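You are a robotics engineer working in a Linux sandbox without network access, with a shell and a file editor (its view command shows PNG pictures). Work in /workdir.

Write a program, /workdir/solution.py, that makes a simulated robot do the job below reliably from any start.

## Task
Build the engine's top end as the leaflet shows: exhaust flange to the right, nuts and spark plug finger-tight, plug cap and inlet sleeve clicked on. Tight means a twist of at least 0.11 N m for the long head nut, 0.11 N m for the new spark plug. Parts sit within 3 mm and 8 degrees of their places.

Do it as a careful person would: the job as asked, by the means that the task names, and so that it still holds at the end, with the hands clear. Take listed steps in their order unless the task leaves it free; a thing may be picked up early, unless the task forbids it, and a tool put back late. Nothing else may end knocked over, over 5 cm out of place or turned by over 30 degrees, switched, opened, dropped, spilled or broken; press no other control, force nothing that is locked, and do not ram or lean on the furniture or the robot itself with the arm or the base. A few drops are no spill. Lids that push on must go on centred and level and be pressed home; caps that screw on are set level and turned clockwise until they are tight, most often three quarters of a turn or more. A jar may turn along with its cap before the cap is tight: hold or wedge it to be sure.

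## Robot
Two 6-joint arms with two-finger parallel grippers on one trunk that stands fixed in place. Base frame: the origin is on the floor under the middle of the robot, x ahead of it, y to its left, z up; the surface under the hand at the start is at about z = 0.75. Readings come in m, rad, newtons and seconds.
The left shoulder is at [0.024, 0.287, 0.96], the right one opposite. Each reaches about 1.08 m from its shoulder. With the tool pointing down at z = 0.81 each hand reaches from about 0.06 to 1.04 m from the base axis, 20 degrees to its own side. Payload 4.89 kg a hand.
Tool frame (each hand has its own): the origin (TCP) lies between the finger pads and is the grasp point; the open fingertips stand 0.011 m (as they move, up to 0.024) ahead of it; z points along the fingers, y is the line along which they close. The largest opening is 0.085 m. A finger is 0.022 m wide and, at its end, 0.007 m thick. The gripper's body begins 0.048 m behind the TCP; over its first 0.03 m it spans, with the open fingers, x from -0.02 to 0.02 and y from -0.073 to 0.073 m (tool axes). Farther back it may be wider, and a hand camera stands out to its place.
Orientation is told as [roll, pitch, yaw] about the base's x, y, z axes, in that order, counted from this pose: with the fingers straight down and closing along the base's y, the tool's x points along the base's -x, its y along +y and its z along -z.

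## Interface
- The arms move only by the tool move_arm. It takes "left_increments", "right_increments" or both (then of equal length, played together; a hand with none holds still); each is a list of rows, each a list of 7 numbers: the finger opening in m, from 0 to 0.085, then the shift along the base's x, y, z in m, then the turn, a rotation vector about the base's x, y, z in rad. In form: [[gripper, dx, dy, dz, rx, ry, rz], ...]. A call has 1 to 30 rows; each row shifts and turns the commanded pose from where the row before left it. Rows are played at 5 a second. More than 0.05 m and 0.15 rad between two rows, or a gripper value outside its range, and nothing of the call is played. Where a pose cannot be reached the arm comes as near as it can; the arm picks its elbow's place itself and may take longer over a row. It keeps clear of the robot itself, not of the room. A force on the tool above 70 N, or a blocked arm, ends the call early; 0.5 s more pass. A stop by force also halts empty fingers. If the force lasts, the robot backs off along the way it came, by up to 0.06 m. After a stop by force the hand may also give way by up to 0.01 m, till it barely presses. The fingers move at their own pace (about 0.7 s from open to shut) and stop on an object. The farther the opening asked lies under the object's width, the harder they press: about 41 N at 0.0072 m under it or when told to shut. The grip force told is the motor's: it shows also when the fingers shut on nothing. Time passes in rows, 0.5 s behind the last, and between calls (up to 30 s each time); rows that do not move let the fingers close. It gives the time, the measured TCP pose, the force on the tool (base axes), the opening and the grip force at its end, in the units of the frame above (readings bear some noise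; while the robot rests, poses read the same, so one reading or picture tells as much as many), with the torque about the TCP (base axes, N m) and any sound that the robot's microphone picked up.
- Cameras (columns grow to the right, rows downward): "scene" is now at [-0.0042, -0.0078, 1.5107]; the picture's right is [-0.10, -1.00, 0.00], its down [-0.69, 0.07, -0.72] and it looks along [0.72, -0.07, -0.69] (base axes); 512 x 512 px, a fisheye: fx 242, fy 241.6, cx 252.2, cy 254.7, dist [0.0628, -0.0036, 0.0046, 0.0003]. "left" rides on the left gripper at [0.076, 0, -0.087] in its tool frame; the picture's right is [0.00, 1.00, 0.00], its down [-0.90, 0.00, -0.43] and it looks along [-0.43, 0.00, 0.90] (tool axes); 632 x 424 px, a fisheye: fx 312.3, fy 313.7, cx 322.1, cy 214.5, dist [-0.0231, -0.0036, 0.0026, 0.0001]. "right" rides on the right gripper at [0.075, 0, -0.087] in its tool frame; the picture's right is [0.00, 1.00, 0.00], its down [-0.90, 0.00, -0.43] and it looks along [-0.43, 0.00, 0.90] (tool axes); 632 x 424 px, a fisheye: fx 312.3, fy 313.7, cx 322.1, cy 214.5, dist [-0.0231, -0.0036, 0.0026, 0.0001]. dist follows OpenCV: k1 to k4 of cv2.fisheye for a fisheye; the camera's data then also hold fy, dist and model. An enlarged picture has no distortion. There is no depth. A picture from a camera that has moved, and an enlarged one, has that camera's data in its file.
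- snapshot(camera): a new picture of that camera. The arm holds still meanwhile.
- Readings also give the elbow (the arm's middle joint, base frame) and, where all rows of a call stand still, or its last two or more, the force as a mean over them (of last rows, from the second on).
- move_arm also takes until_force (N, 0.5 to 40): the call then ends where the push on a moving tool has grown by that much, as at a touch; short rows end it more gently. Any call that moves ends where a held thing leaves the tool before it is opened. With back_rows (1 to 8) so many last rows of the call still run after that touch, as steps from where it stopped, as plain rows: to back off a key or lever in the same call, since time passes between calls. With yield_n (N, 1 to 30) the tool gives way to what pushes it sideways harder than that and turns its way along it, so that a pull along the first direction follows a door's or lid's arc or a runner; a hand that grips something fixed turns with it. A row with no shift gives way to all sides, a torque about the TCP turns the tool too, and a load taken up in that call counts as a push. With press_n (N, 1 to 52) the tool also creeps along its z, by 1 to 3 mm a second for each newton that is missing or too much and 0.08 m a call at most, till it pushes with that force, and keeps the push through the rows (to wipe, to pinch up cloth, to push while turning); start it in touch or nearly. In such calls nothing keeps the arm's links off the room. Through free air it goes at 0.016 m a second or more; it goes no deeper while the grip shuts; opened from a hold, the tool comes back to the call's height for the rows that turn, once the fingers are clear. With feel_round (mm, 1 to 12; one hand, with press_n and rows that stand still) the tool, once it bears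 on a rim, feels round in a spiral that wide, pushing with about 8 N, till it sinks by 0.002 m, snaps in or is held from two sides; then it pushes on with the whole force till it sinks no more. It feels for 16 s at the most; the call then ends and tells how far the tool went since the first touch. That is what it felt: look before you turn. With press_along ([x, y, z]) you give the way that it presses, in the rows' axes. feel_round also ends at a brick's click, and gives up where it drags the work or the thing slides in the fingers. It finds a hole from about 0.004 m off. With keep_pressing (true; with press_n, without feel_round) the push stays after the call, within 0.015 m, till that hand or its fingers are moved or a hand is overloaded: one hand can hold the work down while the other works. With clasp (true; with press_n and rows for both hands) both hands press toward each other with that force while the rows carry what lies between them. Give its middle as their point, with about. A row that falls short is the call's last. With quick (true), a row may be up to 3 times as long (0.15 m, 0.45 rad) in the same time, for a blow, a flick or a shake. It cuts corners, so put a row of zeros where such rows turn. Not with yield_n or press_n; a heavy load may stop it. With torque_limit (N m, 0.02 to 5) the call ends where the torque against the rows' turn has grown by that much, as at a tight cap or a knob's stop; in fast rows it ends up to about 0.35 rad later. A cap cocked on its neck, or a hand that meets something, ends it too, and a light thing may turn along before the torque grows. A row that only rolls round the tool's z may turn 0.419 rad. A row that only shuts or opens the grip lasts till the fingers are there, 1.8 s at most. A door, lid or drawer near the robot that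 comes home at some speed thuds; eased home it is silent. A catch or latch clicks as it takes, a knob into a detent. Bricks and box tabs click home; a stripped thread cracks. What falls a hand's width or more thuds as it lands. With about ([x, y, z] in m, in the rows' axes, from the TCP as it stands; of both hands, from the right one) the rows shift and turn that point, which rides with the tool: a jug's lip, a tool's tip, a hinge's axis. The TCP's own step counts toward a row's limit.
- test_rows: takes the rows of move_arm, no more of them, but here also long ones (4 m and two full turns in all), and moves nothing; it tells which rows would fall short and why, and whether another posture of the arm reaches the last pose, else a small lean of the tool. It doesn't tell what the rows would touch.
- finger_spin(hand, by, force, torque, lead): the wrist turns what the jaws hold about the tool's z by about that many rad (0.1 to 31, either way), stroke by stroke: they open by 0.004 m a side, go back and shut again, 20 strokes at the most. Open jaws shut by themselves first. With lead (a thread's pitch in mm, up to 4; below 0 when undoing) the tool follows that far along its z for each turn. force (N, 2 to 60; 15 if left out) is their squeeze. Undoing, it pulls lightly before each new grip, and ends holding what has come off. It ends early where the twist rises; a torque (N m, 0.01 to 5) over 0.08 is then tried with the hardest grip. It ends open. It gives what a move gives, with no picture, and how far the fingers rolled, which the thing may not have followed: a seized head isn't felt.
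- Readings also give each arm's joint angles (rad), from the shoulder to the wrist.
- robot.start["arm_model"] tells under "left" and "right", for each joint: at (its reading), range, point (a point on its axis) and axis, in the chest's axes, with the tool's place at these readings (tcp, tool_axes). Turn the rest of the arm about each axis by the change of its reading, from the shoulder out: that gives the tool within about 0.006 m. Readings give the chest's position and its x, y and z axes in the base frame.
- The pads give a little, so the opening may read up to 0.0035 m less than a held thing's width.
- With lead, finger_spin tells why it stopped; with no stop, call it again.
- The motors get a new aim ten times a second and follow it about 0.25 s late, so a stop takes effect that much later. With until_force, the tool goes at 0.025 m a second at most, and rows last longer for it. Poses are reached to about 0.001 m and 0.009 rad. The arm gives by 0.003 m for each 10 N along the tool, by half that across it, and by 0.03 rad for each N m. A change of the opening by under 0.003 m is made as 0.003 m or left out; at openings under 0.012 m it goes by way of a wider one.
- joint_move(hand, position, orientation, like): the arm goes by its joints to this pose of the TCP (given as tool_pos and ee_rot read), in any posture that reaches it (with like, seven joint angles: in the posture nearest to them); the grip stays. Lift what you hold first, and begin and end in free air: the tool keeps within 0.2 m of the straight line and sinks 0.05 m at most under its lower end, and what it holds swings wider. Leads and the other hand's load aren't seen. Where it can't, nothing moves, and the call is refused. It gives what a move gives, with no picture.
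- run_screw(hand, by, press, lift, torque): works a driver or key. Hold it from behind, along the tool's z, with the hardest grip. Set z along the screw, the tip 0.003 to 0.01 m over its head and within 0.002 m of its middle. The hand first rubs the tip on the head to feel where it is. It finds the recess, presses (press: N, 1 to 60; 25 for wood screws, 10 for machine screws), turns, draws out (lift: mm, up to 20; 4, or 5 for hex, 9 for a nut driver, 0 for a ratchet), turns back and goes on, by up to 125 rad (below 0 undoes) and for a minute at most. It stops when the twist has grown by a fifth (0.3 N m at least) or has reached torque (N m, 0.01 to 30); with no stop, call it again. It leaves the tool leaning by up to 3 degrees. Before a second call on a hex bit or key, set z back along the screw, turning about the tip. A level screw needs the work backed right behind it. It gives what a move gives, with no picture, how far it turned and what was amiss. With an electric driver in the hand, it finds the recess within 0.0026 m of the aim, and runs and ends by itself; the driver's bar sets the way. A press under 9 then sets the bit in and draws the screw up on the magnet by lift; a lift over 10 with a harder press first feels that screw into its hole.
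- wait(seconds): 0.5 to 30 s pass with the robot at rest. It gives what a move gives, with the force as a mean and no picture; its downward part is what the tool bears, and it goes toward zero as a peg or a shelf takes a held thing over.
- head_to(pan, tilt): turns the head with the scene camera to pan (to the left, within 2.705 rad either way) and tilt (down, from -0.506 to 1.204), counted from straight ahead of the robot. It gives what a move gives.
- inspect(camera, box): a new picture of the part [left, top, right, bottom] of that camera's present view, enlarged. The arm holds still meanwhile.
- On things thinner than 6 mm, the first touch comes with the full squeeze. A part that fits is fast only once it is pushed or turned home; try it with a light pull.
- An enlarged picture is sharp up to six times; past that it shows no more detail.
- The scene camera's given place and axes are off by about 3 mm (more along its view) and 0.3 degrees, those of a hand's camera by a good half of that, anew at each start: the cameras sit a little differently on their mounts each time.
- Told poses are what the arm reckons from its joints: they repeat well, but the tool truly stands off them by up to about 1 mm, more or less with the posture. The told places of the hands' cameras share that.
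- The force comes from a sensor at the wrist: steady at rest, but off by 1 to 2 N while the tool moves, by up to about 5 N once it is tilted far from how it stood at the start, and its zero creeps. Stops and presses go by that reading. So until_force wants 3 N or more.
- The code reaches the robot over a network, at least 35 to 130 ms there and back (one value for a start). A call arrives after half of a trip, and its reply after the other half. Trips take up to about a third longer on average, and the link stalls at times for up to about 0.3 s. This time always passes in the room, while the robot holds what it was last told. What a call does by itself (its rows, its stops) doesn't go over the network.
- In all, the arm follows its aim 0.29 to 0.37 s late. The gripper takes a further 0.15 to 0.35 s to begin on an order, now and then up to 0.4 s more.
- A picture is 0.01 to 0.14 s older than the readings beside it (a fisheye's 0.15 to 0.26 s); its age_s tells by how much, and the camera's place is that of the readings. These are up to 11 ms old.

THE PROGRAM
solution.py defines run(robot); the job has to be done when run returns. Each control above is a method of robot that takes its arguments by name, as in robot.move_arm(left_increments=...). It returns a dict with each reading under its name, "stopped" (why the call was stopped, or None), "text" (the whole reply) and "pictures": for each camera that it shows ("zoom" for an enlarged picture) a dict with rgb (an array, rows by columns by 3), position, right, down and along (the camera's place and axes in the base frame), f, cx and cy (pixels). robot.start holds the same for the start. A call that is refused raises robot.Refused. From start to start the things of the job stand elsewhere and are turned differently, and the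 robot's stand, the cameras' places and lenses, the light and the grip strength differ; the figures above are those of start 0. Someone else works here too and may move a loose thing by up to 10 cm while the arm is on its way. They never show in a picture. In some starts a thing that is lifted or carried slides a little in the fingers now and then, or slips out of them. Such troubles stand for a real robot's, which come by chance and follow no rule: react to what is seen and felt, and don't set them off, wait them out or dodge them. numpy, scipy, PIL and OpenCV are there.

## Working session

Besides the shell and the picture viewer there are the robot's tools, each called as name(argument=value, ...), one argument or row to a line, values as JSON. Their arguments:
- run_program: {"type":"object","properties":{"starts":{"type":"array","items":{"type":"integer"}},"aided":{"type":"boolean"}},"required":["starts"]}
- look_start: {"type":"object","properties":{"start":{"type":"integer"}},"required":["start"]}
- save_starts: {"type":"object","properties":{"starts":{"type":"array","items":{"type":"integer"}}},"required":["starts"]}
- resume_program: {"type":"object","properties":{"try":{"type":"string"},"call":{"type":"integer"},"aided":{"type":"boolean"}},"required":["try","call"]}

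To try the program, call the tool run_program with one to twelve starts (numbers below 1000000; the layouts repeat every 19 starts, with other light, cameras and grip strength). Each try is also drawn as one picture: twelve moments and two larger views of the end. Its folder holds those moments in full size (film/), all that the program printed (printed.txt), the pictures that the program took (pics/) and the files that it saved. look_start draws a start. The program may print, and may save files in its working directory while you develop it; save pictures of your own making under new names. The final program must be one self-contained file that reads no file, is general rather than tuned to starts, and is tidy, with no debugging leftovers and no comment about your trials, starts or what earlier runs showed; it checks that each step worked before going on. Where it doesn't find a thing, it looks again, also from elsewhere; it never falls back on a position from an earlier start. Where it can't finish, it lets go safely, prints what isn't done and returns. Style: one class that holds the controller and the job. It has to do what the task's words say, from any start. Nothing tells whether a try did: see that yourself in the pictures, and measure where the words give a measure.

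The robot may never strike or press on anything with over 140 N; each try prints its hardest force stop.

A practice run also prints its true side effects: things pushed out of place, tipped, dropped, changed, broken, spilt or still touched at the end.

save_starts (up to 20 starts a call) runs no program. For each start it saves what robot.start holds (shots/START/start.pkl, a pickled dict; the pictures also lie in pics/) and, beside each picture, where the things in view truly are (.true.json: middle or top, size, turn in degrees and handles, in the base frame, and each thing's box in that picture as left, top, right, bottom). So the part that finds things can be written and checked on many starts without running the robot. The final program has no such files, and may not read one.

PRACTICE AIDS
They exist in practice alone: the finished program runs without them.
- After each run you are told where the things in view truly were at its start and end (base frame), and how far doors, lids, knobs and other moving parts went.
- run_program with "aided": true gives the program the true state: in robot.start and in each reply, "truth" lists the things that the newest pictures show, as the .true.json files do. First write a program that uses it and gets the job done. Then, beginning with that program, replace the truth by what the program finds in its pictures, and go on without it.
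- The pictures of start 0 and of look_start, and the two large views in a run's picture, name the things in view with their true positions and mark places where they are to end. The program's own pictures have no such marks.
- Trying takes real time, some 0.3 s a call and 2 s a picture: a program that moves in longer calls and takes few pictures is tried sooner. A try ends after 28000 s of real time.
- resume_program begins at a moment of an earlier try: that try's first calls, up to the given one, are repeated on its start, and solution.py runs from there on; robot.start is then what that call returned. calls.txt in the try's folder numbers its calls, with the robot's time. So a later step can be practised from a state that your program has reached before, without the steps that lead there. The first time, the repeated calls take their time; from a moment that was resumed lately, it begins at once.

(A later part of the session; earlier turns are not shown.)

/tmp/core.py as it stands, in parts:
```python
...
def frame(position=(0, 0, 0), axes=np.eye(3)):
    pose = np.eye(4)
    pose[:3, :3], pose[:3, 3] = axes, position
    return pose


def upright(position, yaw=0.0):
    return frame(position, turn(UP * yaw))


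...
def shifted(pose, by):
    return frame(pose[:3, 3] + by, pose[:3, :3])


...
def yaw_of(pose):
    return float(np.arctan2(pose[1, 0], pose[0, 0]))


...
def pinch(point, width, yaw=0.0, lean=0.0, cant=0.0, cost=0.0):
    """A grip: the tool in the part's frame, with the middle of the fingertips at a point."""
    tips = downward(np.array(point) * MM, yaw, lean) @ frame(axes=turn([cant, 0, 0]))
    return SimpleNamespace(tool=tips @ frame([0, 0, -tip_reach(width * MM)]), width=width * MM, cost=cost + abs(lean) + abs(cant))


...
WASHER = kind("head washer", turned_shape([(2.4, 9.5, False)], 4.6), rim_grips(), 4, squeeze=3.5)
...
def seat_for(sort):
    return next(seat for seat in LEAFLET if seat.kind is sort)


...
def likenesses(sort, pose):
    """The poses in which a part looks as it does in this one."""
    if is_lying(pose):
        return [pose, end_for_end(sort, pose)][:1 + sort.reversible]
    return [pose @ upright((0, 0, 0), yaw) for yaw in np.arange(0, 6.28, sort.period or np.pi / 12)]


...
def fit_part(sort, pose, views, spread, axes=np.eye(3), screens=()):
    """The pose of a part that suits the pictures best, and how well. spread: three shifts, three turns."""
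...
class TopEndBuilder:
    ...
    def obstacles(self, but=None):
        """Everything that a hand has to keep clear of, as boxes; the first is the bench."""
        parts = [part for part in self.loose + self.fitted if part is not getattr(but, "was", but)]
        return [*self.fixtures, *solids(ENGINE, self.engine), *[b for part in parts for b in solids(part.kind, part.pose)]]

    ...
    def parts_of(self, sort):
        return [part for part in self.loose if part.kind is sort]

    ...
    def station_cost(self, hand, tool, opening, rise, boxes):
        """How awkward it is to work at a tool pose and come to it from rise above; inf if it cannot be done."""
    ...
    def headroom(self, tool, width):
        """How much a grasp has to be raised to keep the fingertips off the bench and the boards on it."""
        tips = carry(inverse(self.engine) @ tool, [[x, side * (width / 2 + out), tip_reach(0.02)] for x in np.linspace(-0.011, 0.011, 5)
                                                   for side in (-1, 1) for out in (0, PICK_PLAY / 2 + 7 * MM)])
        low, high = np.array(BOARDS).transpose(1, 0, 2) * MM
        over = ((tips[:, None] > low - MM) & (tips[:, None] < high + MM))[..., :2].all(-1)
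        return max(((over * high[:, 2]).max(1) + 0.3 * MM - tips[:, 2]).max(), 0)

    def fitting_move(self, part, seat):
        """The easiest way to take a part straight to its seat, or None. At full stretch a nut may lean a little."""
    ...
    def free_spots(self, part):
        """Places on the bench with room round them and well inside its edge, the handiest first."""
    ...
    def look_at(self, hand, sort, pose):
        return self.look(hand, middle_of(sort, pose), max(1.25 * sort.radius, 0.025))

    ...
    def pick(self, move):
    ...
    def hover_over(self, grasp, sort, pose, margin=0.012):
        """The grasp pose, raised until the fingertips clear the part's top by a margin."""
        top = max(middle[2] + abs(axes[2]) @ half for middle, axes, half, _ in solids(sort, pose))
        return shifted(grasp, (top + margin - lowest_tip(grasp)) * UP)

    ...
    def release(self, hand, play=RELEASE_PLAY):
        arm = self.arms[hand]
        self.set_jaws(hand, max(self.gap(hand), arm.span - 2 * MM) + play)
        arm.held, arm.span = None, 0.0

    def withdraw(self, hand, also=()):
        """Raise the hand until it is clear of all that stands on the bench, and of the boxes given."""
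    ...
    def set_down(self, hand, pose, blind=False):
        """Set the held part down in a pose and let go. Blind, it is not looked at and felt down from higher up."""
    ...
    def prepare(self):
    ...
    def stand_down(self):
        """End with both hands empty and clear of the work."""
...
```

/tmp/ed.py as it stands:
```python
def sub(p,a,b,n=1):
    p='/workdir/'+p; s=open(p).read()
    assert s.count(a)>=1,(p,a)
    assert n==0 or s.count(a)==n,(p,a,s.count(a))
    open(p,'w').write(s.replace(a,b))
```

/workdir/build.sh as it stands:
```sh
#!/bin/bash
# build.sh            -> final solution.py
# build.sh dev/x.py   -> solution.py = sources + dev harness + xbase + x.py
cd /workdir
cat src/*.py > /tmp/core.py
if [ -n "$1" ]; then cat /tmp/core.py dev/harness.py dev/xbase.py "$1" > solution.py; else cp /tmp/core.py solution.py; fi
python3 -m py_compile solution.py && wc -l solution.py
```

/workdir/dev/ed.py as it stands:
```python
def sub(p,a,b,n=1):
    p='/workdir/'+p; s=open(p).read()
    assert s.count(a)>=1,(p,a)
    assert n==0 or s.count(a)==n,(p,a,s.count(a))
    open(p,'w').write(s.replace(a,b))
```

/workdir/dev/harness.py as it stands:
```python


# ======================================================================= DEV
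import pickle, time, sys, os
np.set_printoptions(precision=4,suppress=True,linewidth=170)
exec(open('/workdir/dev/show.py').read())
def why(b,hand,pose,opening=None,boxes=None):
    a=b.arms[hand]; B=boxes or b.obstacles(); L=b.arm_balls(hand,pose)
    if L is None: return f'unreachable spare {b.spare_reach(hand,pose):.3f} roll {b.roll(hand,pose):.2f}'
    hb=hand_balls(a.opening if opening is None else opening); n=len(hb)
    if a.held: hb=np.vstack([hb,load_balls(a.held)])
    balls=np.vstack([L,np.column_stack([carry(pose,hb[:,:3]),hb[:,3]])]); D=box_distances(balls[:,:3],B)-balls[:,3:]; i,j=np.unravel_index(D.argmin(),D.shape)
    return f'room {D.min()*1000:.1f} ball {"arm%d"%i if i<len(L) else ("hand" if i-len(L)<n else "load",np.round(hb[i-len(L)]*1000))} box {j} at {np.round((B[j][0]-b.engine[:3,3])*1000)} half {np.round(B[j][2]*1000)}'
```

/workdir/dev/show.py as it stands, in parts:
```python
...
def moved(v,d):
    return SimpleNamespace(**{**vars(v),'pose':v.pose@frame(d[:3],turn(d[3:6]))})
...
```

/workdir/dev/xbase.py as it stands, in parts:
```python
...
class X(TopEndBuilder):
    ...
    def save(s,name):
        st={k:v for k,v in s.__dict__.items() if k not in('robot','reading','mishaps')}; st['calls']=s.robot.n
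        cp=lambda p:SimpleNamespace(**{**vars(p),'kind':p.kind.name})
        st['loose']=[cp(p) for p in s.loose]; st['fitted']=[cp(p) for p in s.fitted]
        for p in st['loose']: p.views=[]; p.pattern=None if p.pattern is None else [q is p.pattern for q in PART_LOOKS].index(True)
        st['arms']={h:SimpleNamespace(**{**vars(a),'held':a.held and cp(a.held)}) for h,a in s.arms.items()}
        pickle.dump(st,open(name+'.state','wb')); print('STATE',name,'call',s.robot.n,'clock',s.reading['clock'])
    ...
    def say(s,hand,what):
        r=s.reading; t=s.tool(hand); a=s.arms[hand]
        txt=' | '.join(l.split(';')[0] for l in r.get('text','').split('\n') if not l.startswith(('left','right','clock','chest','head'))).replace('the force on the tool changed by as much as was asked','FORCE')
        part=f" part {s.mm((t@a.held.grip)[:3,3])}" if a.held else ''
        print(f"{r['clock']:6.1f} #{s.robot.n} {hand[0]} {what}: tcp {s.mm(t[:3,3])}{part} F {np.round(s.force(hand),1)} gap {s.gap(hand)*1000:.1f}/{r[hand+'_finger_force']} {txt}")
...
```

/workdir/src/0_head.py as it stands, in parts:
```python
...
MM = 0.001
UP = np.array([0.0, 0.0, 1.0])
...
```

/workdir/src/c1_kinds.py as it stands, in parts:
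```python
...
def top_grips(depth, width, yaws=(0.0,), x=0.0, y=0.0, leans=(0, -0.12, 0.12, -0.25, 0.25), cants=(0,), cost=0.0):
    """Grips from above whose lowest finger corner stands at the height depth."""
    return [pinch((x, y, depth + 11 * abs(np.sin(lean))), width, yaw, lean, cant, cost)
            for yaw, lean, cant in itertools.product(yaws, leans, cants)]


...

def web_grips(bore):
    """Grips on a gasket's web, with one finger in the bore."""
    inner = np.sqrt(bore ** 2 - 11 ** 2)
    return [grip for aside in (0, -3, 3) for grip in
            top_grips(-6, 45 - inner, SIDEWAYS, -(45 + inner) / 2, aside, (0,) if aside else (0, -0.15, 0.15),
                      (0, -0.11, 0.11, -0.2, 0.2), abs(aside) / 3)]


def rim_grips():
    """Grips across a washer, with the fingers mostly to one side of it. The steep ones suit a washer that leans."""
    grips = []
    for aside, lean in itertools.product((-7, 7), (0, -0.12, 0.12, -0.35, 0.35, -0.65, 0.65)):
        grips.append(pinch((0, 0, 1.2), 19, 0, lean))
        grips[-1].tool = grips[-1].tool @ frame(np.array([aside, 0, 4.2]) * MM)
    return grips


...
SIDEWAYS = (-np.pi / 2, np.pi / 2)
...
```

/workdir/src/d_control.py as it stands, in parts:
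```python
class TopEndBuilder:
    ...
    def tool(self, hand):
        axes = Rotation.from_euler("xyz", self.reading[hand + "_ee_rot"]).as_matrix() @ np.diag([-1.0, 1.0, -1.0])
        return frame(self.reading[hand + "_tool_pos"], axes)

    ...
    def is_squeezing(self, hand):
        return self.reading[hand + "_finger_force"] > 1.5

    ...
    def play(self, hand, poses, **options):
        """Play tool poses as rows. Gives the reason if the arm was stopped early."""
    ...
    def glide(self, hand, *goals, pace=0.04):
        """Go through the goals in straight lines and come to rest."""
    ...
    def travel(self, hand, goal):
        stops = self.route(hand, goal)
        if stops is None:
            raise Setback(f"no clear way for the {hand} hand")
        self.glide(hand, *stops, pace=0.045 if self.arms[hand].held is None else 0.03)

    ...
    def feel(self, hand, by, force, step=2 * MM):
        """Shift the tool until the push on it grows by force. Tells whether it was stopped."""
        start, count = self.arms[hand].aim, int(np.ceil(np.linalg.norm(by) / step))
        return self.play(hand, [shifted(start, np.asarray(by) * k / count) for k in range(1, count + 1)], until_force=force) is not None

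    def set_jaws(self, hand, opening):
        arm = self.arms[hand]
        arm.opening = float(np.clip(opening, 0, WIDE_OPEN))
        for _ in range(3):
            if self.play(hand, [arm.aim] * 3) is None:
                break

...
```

```bash
cd /workdir && ls runs/030_start5 | grep -v "\.fit\|\.view\|\.pkl" | head -20; grep RESULT runs/030_start5/printed.txt runs/030_start23/printed.txt runs/029*/printed.txt; ls runs; du -sh runs; df -h /workdir | tail -1
```

```text
001_stock.png
001_stock.vw
002_stock.png
002_stock.vw
003_stock.png
003_stock.vw
004_stock.png
004_stock.vw
005_stock.png
005_stock.vw
006_stock.png
006_stock.vw
007_stock.png
007_stock.vw
008_stock.png
008_stock.vw
009_stock.png
009_stock.vw
010_stock.png
010_stock.vw
runs/030_start5/printed.txt:RESULT head washer pre 30 squeeze 3.5 aside 7 lean 0 False
runs/030_start5/printed.txt:RESULT head washer pre 45 squeeze 3.5 aside 7 lean 0 False
runs/030_start5/printed.txt:RESULT head washer pre 30 squeeze 2 aside 7 lean 0 False
runs/030_start5/printed.txt:RESULT head washer pre 30 squeeze 3.5 aside 0 lean 0 False
runs/030_start5/printed.txt:RESULT head washer pre 0 squeeze 1.5 aside 0 lean 0 False
runs/030_start5/printed.txt:RESULT head washer pre 30 squeeze 2 aside 0 lean 0 False
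runs/030_start5/printed.txt:RESULT head washer pre 30 squeeze 3.5 aside 9.5 lean 0.12 False
runs/030_start5/printed.txt:RESULT head washer pre 30 squeeze 3.5 aside 9.5 lean -0.12 True
runs/030_start5/printed.txt:RESULT head washer pre 0 squeeze 1.5 aside 7 lean 0 False
runs/030_start5/printed.txt:RESULT head washer pre 45 squeeze 3.5 aside 7 lean 0 False
runs/030_start5/printed.txt:RESULT head washer pre 30 squeeze 2 aside 7 lean 0 False
runs/030_start5/printed.txt:RESULT head washer pre 30 squeeze 3.5 aside 0 lean 0 False
runs/030_start5/printed.txt:RESULT head washer pre 0 squeeze 1.5 aside 0 lean 0 True
runs/030_start5/printed.txt:RESULT head washer pre 30 squeeze 2 aside 0 lean 0 True
runs/030_start5/printed.txt:RESULT head washer pre 30 squeeze 3.5 aside 9.5 lean 0.12 False
runs/030_start5/printed.txt:RESULT head washer pre 30 squeeze 3.5 aside 9.5 lean -0.12 True
runs/030_start5/printed.txt:RESULT head washer pre 0 squeeze 1.5 aside 7 lean 0 True
runs/030_start23/printed.txt:RESULT head washer pre 30 squeeze 3.5 aside 7 lean 0 False
runs/030_start23/printed.txt:RESULT head washer pre 45 squeeze 3.5 aside 7 lean 0 False
runs/030_start23/printed.txt:RESULT head washer pre 30 squeeze 2 aside 7 lean 0 False
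runs/030_start23/printed.txt:RESULT head washer pre 30 squeeze 3.5 aside 0 lean 0 False
runs/030_start23/printed.txt:RESULT head washer pre 0 squeeze 1.5 aside 0 lean 0 False
runs/030_start23/printed.txt:RESULT head washer pre 30 squeeze 2 aside 0 lean 0 False
runs/030_start23/printed.txt:RESULT head washer pre 30 squeeze 3.5 aside 9.5 lean 0.12 False
runs/030_start23/printed.txt:RESULT head washer pre 30 squeeze 3.5 aside 9.5 lean -0.12 False
runs/030_start23/printed.txt:RESULT head washer pre 0 squeeze 1.5 aside 7 lean 0 False
runs/030_start23/printed.txt:RESULT head washer pre 30 squeeze 3.5 aside 7 lean 0 False
runs/030_start23/printed.txt:RESULT head washer pre 45 squeeze 3.5 aside 7 lean 0 False
runs/030_start23/printed.txt:RESULT head washer pre 30 squeeze 2 aside 7 lean 0 False
runs/030_start23/printed.txt:RESULT head washer pre 30 squeeze 3.5 aside 0 lean 0 False
runs/030_start23/printed.txt:RESULT head washer pre 0 squeeze 1.5 aside 0 lean 0 False
runs/030_start23/printed.txt:RESULT head washer pre 30 squeeze 2 aside 0 lean 0 False
runs/030_start23/printed.txt:RESULT head washer pre 30 squeeze 3.5 aside 9.5 lean 0.12 False
runs/030_start23/printed.txt:RESULT head washer pre 30 squeeze 3.5 aside 9.5 lean -0.12 False
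runs/030_start23/printed.txt:RESULT head washer pre 0 squeeze 1.5 aside 7 lean 0 False
runs/029_start23/printed.txt:RESULT head washer pre 30 squeeze 3.5 aside 7 lean 0 True
runs/029_start23/printed.txt:RESULT head washer pre 15 squeeze 3.5 aside 0 lean 0 True
runs/029_start23/printed.txt:RESULT head washer pre 15 squeeze 12 aside 7 lean 0 False
runs/029_start5/printed.txt:RESULT head washer pre 15 squeeze 3.5 aside 7 lean 0 False
runs/029_start5/printed.txt:RESULT head washer pre 15 squeeze 1.5 aside 7 lean 0 False
runs/029_start5/printed.txt:RESULT head washer pre 30 squeeze 3.5 aside 7 lean 0 True
runs/029_start5/printed.txt:RESULT head washer pre 15 squeeze 3.5 aside 0 lean 0 False
runs/029_start5/printed.txt:RESULT head washer pre 15 squeeze 12 aside 7 lean 0 False
002_start0
003_start0
004_start0
005_start0
006_start0
007_start0
008_start0
009_start0
010_start0
011_start0
012_start0
013_start1
013_start10
013_start11
013_start12
013_start13
013_start14
013_start3
013_start6
013_start7
013_start9
014_start0
015_start0
016_start0
017_start0
018_start0
019_start0
020_start0
021_start0
022_start0
023_start1
023_start2
024_start2
025_start2
025_start3
026_start13
026_start4
026_start7
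026_start9
027_start10
027_start23
027_start26
027_start5
028_start23
028_start5
029_start23
029_start5
030_start23
030_start5
3.4G	runs
/dev/vda        252G  5.0G   77G   7% /
```

```bash
cd /workdir && cat > dev/x_wash.py <<'EOF'
def flat_try(b,hand,sort,pose,squeeze,width,grip,tag):
    arm=b.arms[hand]; arm.opening=width+6*MM
    b.travel(hand,b.hover_over(pose@grip.tool,sort,pose))
    view=b.look_at(hand,sort,pose); p2,q=max((fit_part(sort,pose,[view],[s*MM,s*MM,.3*MM,0,0,.04*(sort is not WASHER)]) for s in (1.5,5)),key=lambda f:f[1])
    if q<.5: return None,None
    pose=p2; tool=pose@grip.tool; grasp=shifted(tool,b.headroom(tool,width)*UP)
    b.glide(hand,shifted(grasp,3*MM*UP),pace=.015)
    b.feel(hand,-7*MM*UP,4,1.5*MM); b.play(hand,[arm.aim]*2)
    b.set_jaws(hand,width-squeeze*MM)
    if b.is_squeezing(hand):
        b.play(hand,[shifted(arm.aim,k*4*MM*UP) for k in (1,2,3,4,4,4,4,4,4,4,4,4,4,4)]); b.say(hand,'lifted')
    ok=b.is_squeezing(hand)
    if ok: b.feel(hand,-.02*UP,3,2*MM)
    b.set_jaws(hand,width+6*MM); b.glide(hand,shifted(arm.aim,.012*UP))
    print('RESULT',sort.name,'squeeze',squeeze,tag,ok)
    return ok,pose
def run(robot):
    b=X(robot); b.prepare(); b.save('n0'); hand='right'
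    sort=WASHER; seat=seat_for(sort); pose=None
    V=[(2,-.65,.5),(3.5,-.65,.5),(2,-.9,.8),(3.5,-.9,.8),(2,-.35,0),(3.5,-.35,0),(2,-.12,-1.5),(3.5,-.12,-1.5)]
    for squeeze,lean,cx in V*3:
        try:
            if pose is None:
                ps=[p for p in b.parts_of(sort) if p.pose[2,3]>b.engine[2,3]+.008]
                if not ps: break
                part=ps[0]; spot=[p for p in b.free_spots(part) if p[1]<b.engine[1,3]-.19][0]; m=b.fitting_move(part,seat); b.pick(m)
                pose=upright(spot,yaw_of(m.start)); b.set_down(hand,pose)
                mine=b.loose[-1]
            grip=pinch((cx,0,0),19,0,lean); grip.tool=grip.tool@frame(np.array([11,0,0])*MM)
            mine.pose=pose
            bx=b.obstacles(but=mine)
            cost,pose=min(((b.station_cost(hand,shifted(w@grip.tool,.5*MM*UP),.025,.03,bx),w) for w in likenesses(sort,pose)),key=lambda c:c[0])
            if cost==np.inf: print('RESULT no way',lean); continue
            ok,pose=flat_try(b,hand,sort,pose,squeeze,19*MM,grip,f'cx {cx} lean {lean}')
        except Setback as e:
            print('SETBACK',e); b.release(hand); b.withdraw(hand); pose=None
    b.stand_down()
EOF
./build.sh dev/x_wash.py
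```

```text
2032 solution.py
```

run_program(
  starts=[5,13],
)

```text
start 5: the program ran to its end; ended at 586 s after 298 calls; force stops 0; side effects: none; picture: runs/031_start5/film.png
truly, at the start (base frame, m): green foot gasket middle [0.805, 0.215, 0.763], turned -90.0 degrees; cylinder barrel middle [0.69, 0.047, 0.785], turned -94.0 degrees; copper head gasket middle [0.682, 0.215, 0.763], turned -90.0 degrees; cylinder head middle [0.839, 0.05, 0.765], turned -19.0 degrees; hollow dowel middle [0.857, -0.312, 0.758], turned -47.0 degrees; hollow dowel middle [0.655, -0.514, 0.758], turned 158.0 degrees; head washer middle [0.743, -0.268, 0.763], turned -90.0 degrees; head washer middle [0.651, -0.268, 0.763], turned -90.0 degrees; head washer middle [0.697, -0.268, 0.763], turned -90.0 degrees; head washer middle [0.789, -0.268, 0.763], turned -90.0 degrees; long head nut middle [0.635, -0.188, 0.756], turned -81.0 degrees; long head nut middle [0.838, -0.402, 0.756], turned 163.0 degrees; long head nut middle [0.888, -0.209, 0.756], turned -26.0 degrees; long head nut middle [0.753, -0.362, 0.756], turned -139.0 degrees; new spark plug middle [0.629, -0.438, 0.76], turned 136.0 degrees; red plug cap middle [0.693, -0.332, 0.76], turned -167.0 degrees
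truly, at the end (base frame, m): green foot gasket middle [0.805, 0.215, 0.763], turned -90.0 degrees; cylinder barrel middle [0.69, 0.047, 0.785], turned -94.0 degrees; copper head gasket middle [0.682, 0.215, 0.763], turned -90.0 degrees; cylinder head middle [0.839, 0.05, 0.765], turned -19.0 degrees; hollow dowel middle [0.857, -0.312, 0.758], turned -47.0 degrees; hollow dowel middle [0.655, -0.514, 0.758], turned 158.0 degrees; head washer middle [0.743, -0.268, 0.763], turned -90.0 degrees; head washer middle [0.651, -0.268, 0.763], turned -90.0 degrees; head washer middle [0.793, -0.338, 0.751], turned -91.0 degrees; head washer middle [0.789, -0.268, 0.763], turned -90.0 degrees; long head nut middle [0.635, -0.188, 0.756], turned -81.0 degrees; long head nut middle [0.838, -0.402, 0.756], turned 163.0 degrees; long head nut middle [0.753, -0.362, 0.756], turned -139.0 degrees; new spark plug middle [0.629, -0.438, 0.76], turned 136.0 degrees; red plug cap middle [0.693, -0.332, 0.76], turned -167.0 degrees; inlet sleeve middle [0.787, -0.518, 0.766], turned 80.0 degrees
RCE
 522.5 #263 r jaws 17.0: tcp [  18.6 -220.6   25.9] F [0.4 1.3 0.4] gap 18.9/20.1 
 526.0 #264 r lifted: tcp [  18.4 -220.7   41.5] F [ 0.3  1.4 -0.1] gap 18.9/20.2 
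 528.8 #265 r until_force=3: tcp [  18.5 -220.5   25.9] F [0.4 1.5 1.3] gap 18.9/20.1 stopped in row 10 (right hand): FORCE
 530.5 #266 r jaws 25.0: tcp [  18.5 -220.5   25.9] F [0.1 1.4 0.2] gap 24.8/0.1 
RESULT head washer squeeze 2 cx 0 lean -0.35 True
    fit 056_washer_<genexpr> q 0.88 d [-0.7  0.5 -0. ] t [ 0. -0. -0.]
    fit 057_washer_<genexpr> q 0.88 d [-0.7  0.5 -0. ] t [ 0. -0. -0.]
 536.5 #271 r until_force=4: tcp [  18.4 -221.    25.4] F [0.1 1.5 0.9] gap 24.8/0.3 stopped in row 5 (right hand): FORCE
 539.5 #273 r jaws 15.5: tcp [  18.3 -220.9   25.7] F [0.4 1.3 0.4] gap 18.9/19.9 
 543.0 #274 r lifted: tcp [  18.4 -221.    41.7] F [ 0.3  1.2 -0.5] gap 18.9/20.1 
 545.6 #275 r until_force=3: tcp [  18.5 -220.9   25.9] F [0.3 1.3 1.1] gap 18.9/19.8 stopped in row 10 (right hand): FORCE
 547.3 #276 r jaws 25.0: tcp [  18.5 -220.9   25.9] F [0.3 1.3 0.4] gap 24.8/0.1 
RESULT head washer squeeze 3.5 cx 0 lean -0.35 True
    fit 058_washer_<genexpr> q 0.81 d [-0.1  0.2 -0. ] t [-0.  0. -0.]
    fit 059_washer_<genexpr> q 0.81 d [-0.1  0.2 -0. ] t [-0.  0. -0.]
 553.6 #281 r until_force=4: tcp [  13.7 -222.7   24.4] F [0.  0.7 1. ] gap 24.8/0.1 stopped in row 5 (right hand): FORCE
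 556.2 #283 r jaws 17.0: tcp [  13.7 -222.7   24.8] F [-0.2  0.7  0.7] gap 18.9/24.2 
 559.8 #284 r lifted: tcp [  13.9 -223.2   40.8] F [ 0.3  0.5 -0.3] gap 18.9/34.4 
 562.5 #285 r until_force=3: tcp [  13.8 -222.7   24.9] F [0.  0.9 0.9] gap 18.9/34.3 stopped in row 10 (right hand): FORCE
 564.0 #286 r jaws 25.0: tcp [  13.8 -222.7   24.9] F [0.1 1.  0.2] gap 25.1/0.2 
RESULT head washer squeeze 2 cx -1.5 lean -0.12 True
    fit 060_washer_<genexpr> q 0.81 d [-0.3  0.6 -0. ] t [-0.  0. -0.]
    fit 061_washer_<genexpr> q 0.82 d [-0.3  0.6 -0. ] t [-0.  0. -0.]
 569.8 #291 r until_force=4: tcp [  13.7 -222.4   24.5] F [0.3 0.7 0.5] gap 25.1/0.0 stopped in row 5 (right hand): FORCE
 572.8 #293 r jaws 15.5: tcp [  13.8 -222.4   24.8] F [0.4 0.8 0.5] gap 18.9/19.9 
 576.3 #294 r lifted: tcp [  13.6 -222.4   40.9] F [-0.1  0.9 -0.4] gap 18.9/20.0 
 579.0 #295 r until_force=3: tcp [  13.7 -222.4   24.8] F [-0.1  0.6  0.5] gap 18.9/19.5 stopped in row 10 (right hand): FORCE
 580.6 #296 r jaws 25.0: tcp [  13.7 -222.4   24.8] F [0.  0.6 0. ] gap 24.8/0.1 
RESULT head washer squeeze 3.5 cx -1.5 lean -0.12 True

start 13: the program ran to its end; ended at 547 s after 288 calls; force stops 0; side effects: none; picture: runs/031_start13/film.png
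truly, at the start (base frame, m): green foot gasket middle [0.855, 0.365, 0.763], turned -90.0 degrees; cylinder barrel middle [0.756, 0.227, 0.785], turned -2.0 degrees; copper head gasket middle [0.732, 0.365, 0.763], turned -90.0 degrees; cylinder head middle [0.906, 0.234, 0.765], turned -72.0 degrees; hollow dowel middle [0.957, -0.382, 0.758], turned -119.0 degrees; hollow dowel middle [0.953, -0.16, 0.758], turned -94.0 degrees; head washer middle [0.793, -0.118, 0.763], turned -90.0 degrees; head washer middle [0.701, -0.118, 0.763], turned -90.0 degrees; head washer middle [0.747, -0.118, 0.763], turned -90.0 degrees; head washer middle [0.837, -0.118, 0.763], turned -91.0 degrees; long head nut middle [0.668, -0.235, 0.756], turned 166.0 degrees; long head nut middle [0.74, -0.239, 0.756], turned 152.0 degrees; long head nut middle [0.872, -0.191, 0.756], turned -32.0 degrees; long head nut middle [0.701, -0.183, 0.762], turned -59.0 degrees; new spark plug middle [0.8, -0.316, 0.76], turned 117.0 degrees; red plug cap middle [0.812, -0.24, 0.76], turned -111.0 degrees
truly, at the end (base frame, m): green foot gasket middle [0.855, 0.365, 0.763], turned -90.0 degrees; cylinder barrel middle [0.756, 0.227, 0.785], turned -2.0 degrees; copper head gasket middle [0.732, 0.365, 0.763], turned -90.0 degrees; cylinder head middle [0.906, 0.234, 0.765], turned -72.0 degrees; hollow dowel middle [0.957, -0.382, 0.758], turned -119.0 degrees; hollow dowel middle [0.953, -0.16, 0.758], turned -94.0 degrees; head washer middle [0.793, -0.118, 0.763], turned -90.0 degrees; head washer middle [0.701, -0.118, 0.763], turned -90.0 degrees; head washer middle [0.768, -0.172, 0.751], turned -110.0 degrees; head washer middle [0.837, -0.118, 0.763], turned -91.0 degrees;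 long head nut middle [0.668, -0.235, 0.756], turned 166.0 degrees; long head nut middle [0.74, -0.239, 0.756], turned 152.0 degrees; long head nut middle [0.872, -0.191, 0.756], turned -32.0 degrees; long head nut middle [0.701, -0.183, 0.762], turned -59.0 degrees; new spark plug middle [0.8, -0.316, 0.76], turned 117.0 degrees; red plug cap middle [0.812, -0.24, 0.76], turned -111.0 degrees
.4 -0.4 -1.2] gap 17.3/0.0 stopped in row 3 (right hand): the held thing left the tool
 494.4 #256 r jaws 17.0: tcp [ -51.2 -203.9   27.6] F [ 0.1 -0.4 -1.3] gap 17.3/0.0 
 496.1 #257 r jaws 25.0: tcp [ -51.2 -203.9   27.6] F [ 0.2 -0.6 -1.2] gap 25.2/0.0 
RESULT head washer squeeze 2 cx 0 lean -0.35 False
    fit 055_washer_<genexpr> q 0.87 d [-1.3 -1.  -0. ] t [ 0. -0. -0.]
    fit 056_washer_<genexpr> q 0.86 d [-1.3 -1.  -0. ] t [ 0. -0. -0.]
 502.2 #262 r until_force=4: tcp [ -52.8 -206.1   25. ] F [ 1.1  0.9 -0.2] gap 25.2/0.2 stopped in row 5 (right hand): FORCE
 505.0 #264 r jaws 15.5: tcp [ -52.8 -206.1   25.3] F [ 0.9  1.  -1. ] gap 18.7/20.3 
 508.5 #265 r lifted: tcp [ -52.9 -205.8   41.5] F [ 0.6 -0.6 -1.6] gap 18.7/19.9 
 509.9 #266 r until_force=3: tcp [ -53.1 -205.9   32.1] F [ 0.7 -0.1 -1.1] gap 12.8/0.0 stopped in row 5 (right hand): the held thing left the tool
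 511.6 #267 r jaws 25.0: tcp [ -53.1 -205.9   32.3] F [ 0.5  0.4 -1.6] gap 24.8/0.0 
RESULT head washer squeeze 3.5 cx 0 lean -0.35 True
    fit 057_washer_<genexpr> q 0.75 d [-2.7 -0.5 -0.1] t [-0.  0. -0.]
    fit 058_washer_<genexpr> q 0.74 d [-2.7 -0.5 -0. ] t [-0.  0. -0.]
 518.2 #272 r until_force=4: tcp [ -60.1 -208.7   24.1] F [ 0.2 -0.5  0.4] gap 24.8/0.0 stopped in row 5 (right hand): FORCE
 521.0 #274 r jaws 17.0: tcp [ -60.  -208.3   24.7] F [-0.4 -0.9  1.8] gap 18.7/20.2 
 522.7 #275 r : tcp [ -60.2 -208.2   40.1] F [ 0.2 -0.6 -1.9] gap 13.1/0.1 stopped in row 7 (right hand): the held thing left the tool
 522.7 #275 r lifted: tcp [ -60.2 -208.2   40.1] F [ 0.2 -0.6 -1.9] gap 13.1/0.1 stopped in row 7 (right hand): the held thing left the tool
 524.2 #276 r jaws 25.0: tcp [ -60.2 -208.2   40.1] F [ 0.3 -0.5 -2.1] gap 24.8/0.0 
RESULT head washer squeeze 2 cx -1.5 lean -0.12 False
    fit 059_washer_<genexpr> q 0.79 d [-3.   4.2 -0. ] t [ 0. -0. -0.]
    fit 060_washer_<genexpr> q 0.79 d [-3.   4.2 -0. ] t [ 0. -0. -0.]
 530.7 #281 r until_force=4: tcp [ -64.2 -203.    23.9] F [ 0.5 -0.6  0.4] gap 24.8/0.1 stopped in row 5 (right hand): FORCE
 533.6 #283 r jaws 15.5: tcp [ -64.3 -202.8   24.4] F [ 0.1 -0.8 -0.6] gap 18.7/18.7 
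 537.1 #284 r lifted: tcp [ -63.8 -202.7   40.1] F [ 0.2 -0.6 -1.8] gap 18.7/18.7 
 539.7 #285 r until_force=3: tcp [ -63.9 -202.8   24.7] F [ 0.2 -0.3 -0.5] gap 18.7/18.8 stopped in row 10 (right hand): FORCE
 541.4 #286 r jaws 25.0: tcp [ -63.9 -202.8   24.6] F [-0.1 -0.2 -1.4] gap 24.8/0.1 
RESULT head washer squeeze 3.5 cx -1.5 lean -0.12 True
```

```bash
cd /workdir && for s in 5 13; do echo == $s; grep "RESULT\|SETB\|left the" runs/031_start$s/printed.txt | sed 's/.*left the tool/   (left)/' | cut -c1-100; done
```

```text
== 5
RESULT head washer squeeze 2 cx 0.5 lean -0.65 True
RESULT head washer squeeze 3.5 cx 0.5 lean -0.65 True
RESULT head washer squeeze 2 cx 0.8 lean -0.9 True
RESULT head washer squeeze 3.5 cx 0.8 lean -0.9 True
RESULT head washer squeeze 2 cx 0 lean -0.35 True
RESULT head washer squeeze 3.5 cx 0 lean -0.35 True
RESULT head washer squeeze 2 cx -1.5 lean -0.12 True
RESULT head washer squeeze 3.5 cx -1.5 lean -0.12 True
RESULT head washer squeeze 2 cx 0.5 lean -0.65 True
RESULT head washer squeeze 3.5 cx 0.5 lean -0.65 True
RESULT head washer squeeze 2 cx 0.8 lean -0.9 True
RESULT head washer squeeze 3.5 cx 0.8 lean -0.9 True
RESULT head washer squeeze 2 cx 0 lean -0.35 True
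RESULT head washer squeeze 3.5 cx 0 lean -0.35 True
RESULT head washer squeeze 2 cx -1.5 lean -0.12 True
RESULT head washer squeeze 3.5 cx -1.5 lean -0.12 True
RESULT head washer squeeze 2 cx 0.5 lean -0.65 True
RESULT head washer squeeze 3.5 cx 0.5 lean -0.65 True
RESULT head washer squeeze 2 cx 0.8 lean -0.9 True
RESULT head washer squeeze 3.5 cx 0.8 lean -0.9 True
RESULT head washer squeeze 2 cx 0 lean -0.35 True
RESULT head washer squeeze 3.5 cx 0 lean -0.35 True
RESULT head washer squeeze 2 cx -1.5 lean -0.12 True
RESULT head washer squeeze 3.5 cx -1.5 lean -0.12 True
== 13
RESULT head washer squeeze 2 cx 0.5 lean -0.65 True
RESULT head washer squeeze 3.5 cx 0.5 lean -0.65 True
RESULT head washer squeeze 2 cx 0.8 lean -0.9 True
RESULT head washer squeeze 3.5 cx 0.8 lean -0.9 True
   (left)
RESULT head washer squeeze 2 cx 0 lean -0.35 False
   (left)
RESULT head washer squeeze 3.5 cx 0 lean -0.35 False
   (left)
RESULT head washer squeeze 2 cx -1.5 lean -0.12 True
RESULT head washer squeeze 3.5 cx -1.5 lean -0.12 True
RESULT head washer squeeze 2 cx 0.5 lean -0.65 True
RESULT head washer squeeze 3.5 cx 0.5 lean -0.65 True
RESULT head washer squeeze 2 cx 0.8 lean -0.9 True
RESULT head washer squeeze 3.5 cx 0.8 lean -0.9 True
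RESULT head washer squeeze 2 cx 0 lean -0.35 True
RESULT head washer squeeze 3.5 cx 0 lean -0.35 True
RESULT head washer squeeze 2 cx -1.5 lean -0.12 True
RESULT head washer squeeze 3.5 cx -1.5 lean -0.12 True
RESULT head washer squeeze 2 cx 0.5 lean -0.65 True
RESULT head washer squeeze 3.5 cx 0.5 lean -0.65 False
RESULT head washer squeeze 2 cx 0.8 lean -0.9 True
RESULT head washer squeeze 3.5 cx 0.8 lean -0.9 True
   (left)
RESULT head washer squeeze 2 cx 0 lean -0.35 False
   (left)
RESULT head washer squeeze 3.5 cx 0 lean -0.35 True
   (left)
   (left)
RESULT head washer squeeze 2 cx -1.5 lean -0.12 False
RESULT head washer squeeze 3.5 cx -1.5 lean -0.12 True
```

```bash
cd /workdir/dev && python3 - <<'EOF'
from ed import sub
p='../src/c1_kinds.py'
sub(p,'''def web_grips(bore):
    """Grips on a gasket's web, with one finger in the bore."""
    inner = np.sqrt(bore ** 2 - 11 ** 2)
    return [grip for aside in (0, -3, 3) for grip in
            top_grips(-6, 45 - inner, SIDEWAYS, -(45 + inner) / 2, aside, (0,) if aside else (0, -0.15, 0.15),
                      (0, -0.11, 0.11, -0.2, 0.2), abs(aside) / 3)]
''','''def moved(grip, aside, deeper=0.0):
    """The grip with the tool shifted along its own x and z."""
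    grip.tool = grip.tool @ frame(np.array([aside, 0, deeper]) * MM)
    return grip


def corner_grips(width, yaws=(0.0,), x=0.0):
    """Steep grips for a thin part that lies on the bench: only the corners of the pads get low enough beside it."""
    return [moved(pinch((x, 0, 0), width, yaw, lean, cost=cost), 11.8) for yaw in yaws for lean, cost in ((-0.8, 0), (-0.65, 0.6))]


def web_grips(bore):
    """Grips on a gasket's web, with one finger in the bore."""
    inner = np.sqrt(bore ** 2 - 11 ** 2)
    return [grip for aside in (0, -3, 3) for grip in
            top_grips(-6, 45 - inner, SIDEWAYS, -(45 + inner) / 2, aside, (0,) if aside else (0, -0.15, 0.15),
                      (0, -0.11, 0.11, -0.2, 0.2), abs(aside) / 3)] + corner_grips(45 - bore, SIDEWAYS, -(45 + bore) / 2)
''')
sub(p,'''    grips = []
    for aside, lean in itertools.product((-7, 7), (0, -0.12, 0.12, -0.35, 0.35, -0.65, 0.65)):
        grips.append(pinch((0, 0, 1.2), 19, 0, lean))
        grips[-1].tool = grips[-1].tool @ frame(np.array([aside, 0, 4.2]) * MM)
    return grips
''','''    return [moved(pinch((0, 0, 1.2), 19, 0, lean), aside, 4.2)
            for aside in (-7, 7) for lean in (0, -0.12, 0.12, -0.35, 0.35, -0.65, 0.65)] + corner_grips(19)
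''')
EOF
cat p2.py; cat short.py; cat t.py | head -40
```

```text
# planner check on the stock of real runs (state n0)
from p1 import *
def setup2(f):
    st=pickle.load(open(f,'rb')); s=int(f.split('start')[1].split('/')[0])%19
    b=TopEndBuilder(Mock(s)); b.sheet=st['sheet']; b.move_map(st['engine'])
    b.loose=[SimpleNamespace(kind=byname[p.kind],pose=p.pose) for p in st['loose']]; return b
for f in sys.argv[1:]:
    b=setup2(f'/workdir/runs/{f}/n0.state'); print('==',f,b.engine[:2,3])
    for i,seat in enumerate(LEAFLET[:10]):
        ps=b.parts_of(seat.kind); t0=time.time()
        if i in (2,4,6,7,8,9):
            m=b.next_move(ps,seat); print(' ',seat.kind.name,m and desc(b,m),round(time.time()-t0,1))
            if m: b.loose=[q for q in b.loose if q is not m.part]
        elif ps: b.loose=[q for q in b.loose if q is not ps[0]]
        b.fitted.append(SimpleNamespace(kind=seat.kind,pose=b.engine@seat.pose))
LEAFLET[:]=[LEAFLET[i] for i in (2,3,4,5,14,15,16)]
class Y(X):
    def finish(s,hand,seat,pose,grip):
        r=super().finish(hand,seat,pose,grip); print('  FAST',r); return r
def run(robot):
    Y(robot).build()
import sys,pickle,glob,json,os,time
sys.path.insert(0,'/workdir/dev'); sys.path.insert(0,'/workdir')
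from mont import mont
exec(compile(''.join(open(f).read() for f in sorted(glob.glob('/workdir/src/*.py'))),'/tmp/core_t.py','exec'))
open('/tmp/core_t.py','w').write(''.join(open(f).read() for f in sorted(glob.glob('/workdir/src/*.py'))))
np.set_printoptions(precision=4,suppress=True,linewidth=170)
exec(open('/workdir/dev/show.py').read())Traceback (most recent call last):
  File "<stdin>", line 3, in <module>
  File "/workdir/dev/ed.py", line 2, in sub
    p='/workdir/'+p; s=open(p).read()
                       ~~~~^^^
FileNotFoundError: [Errno 2] No such file or directory: '/workdir/../src/c1_kinds.py'
```

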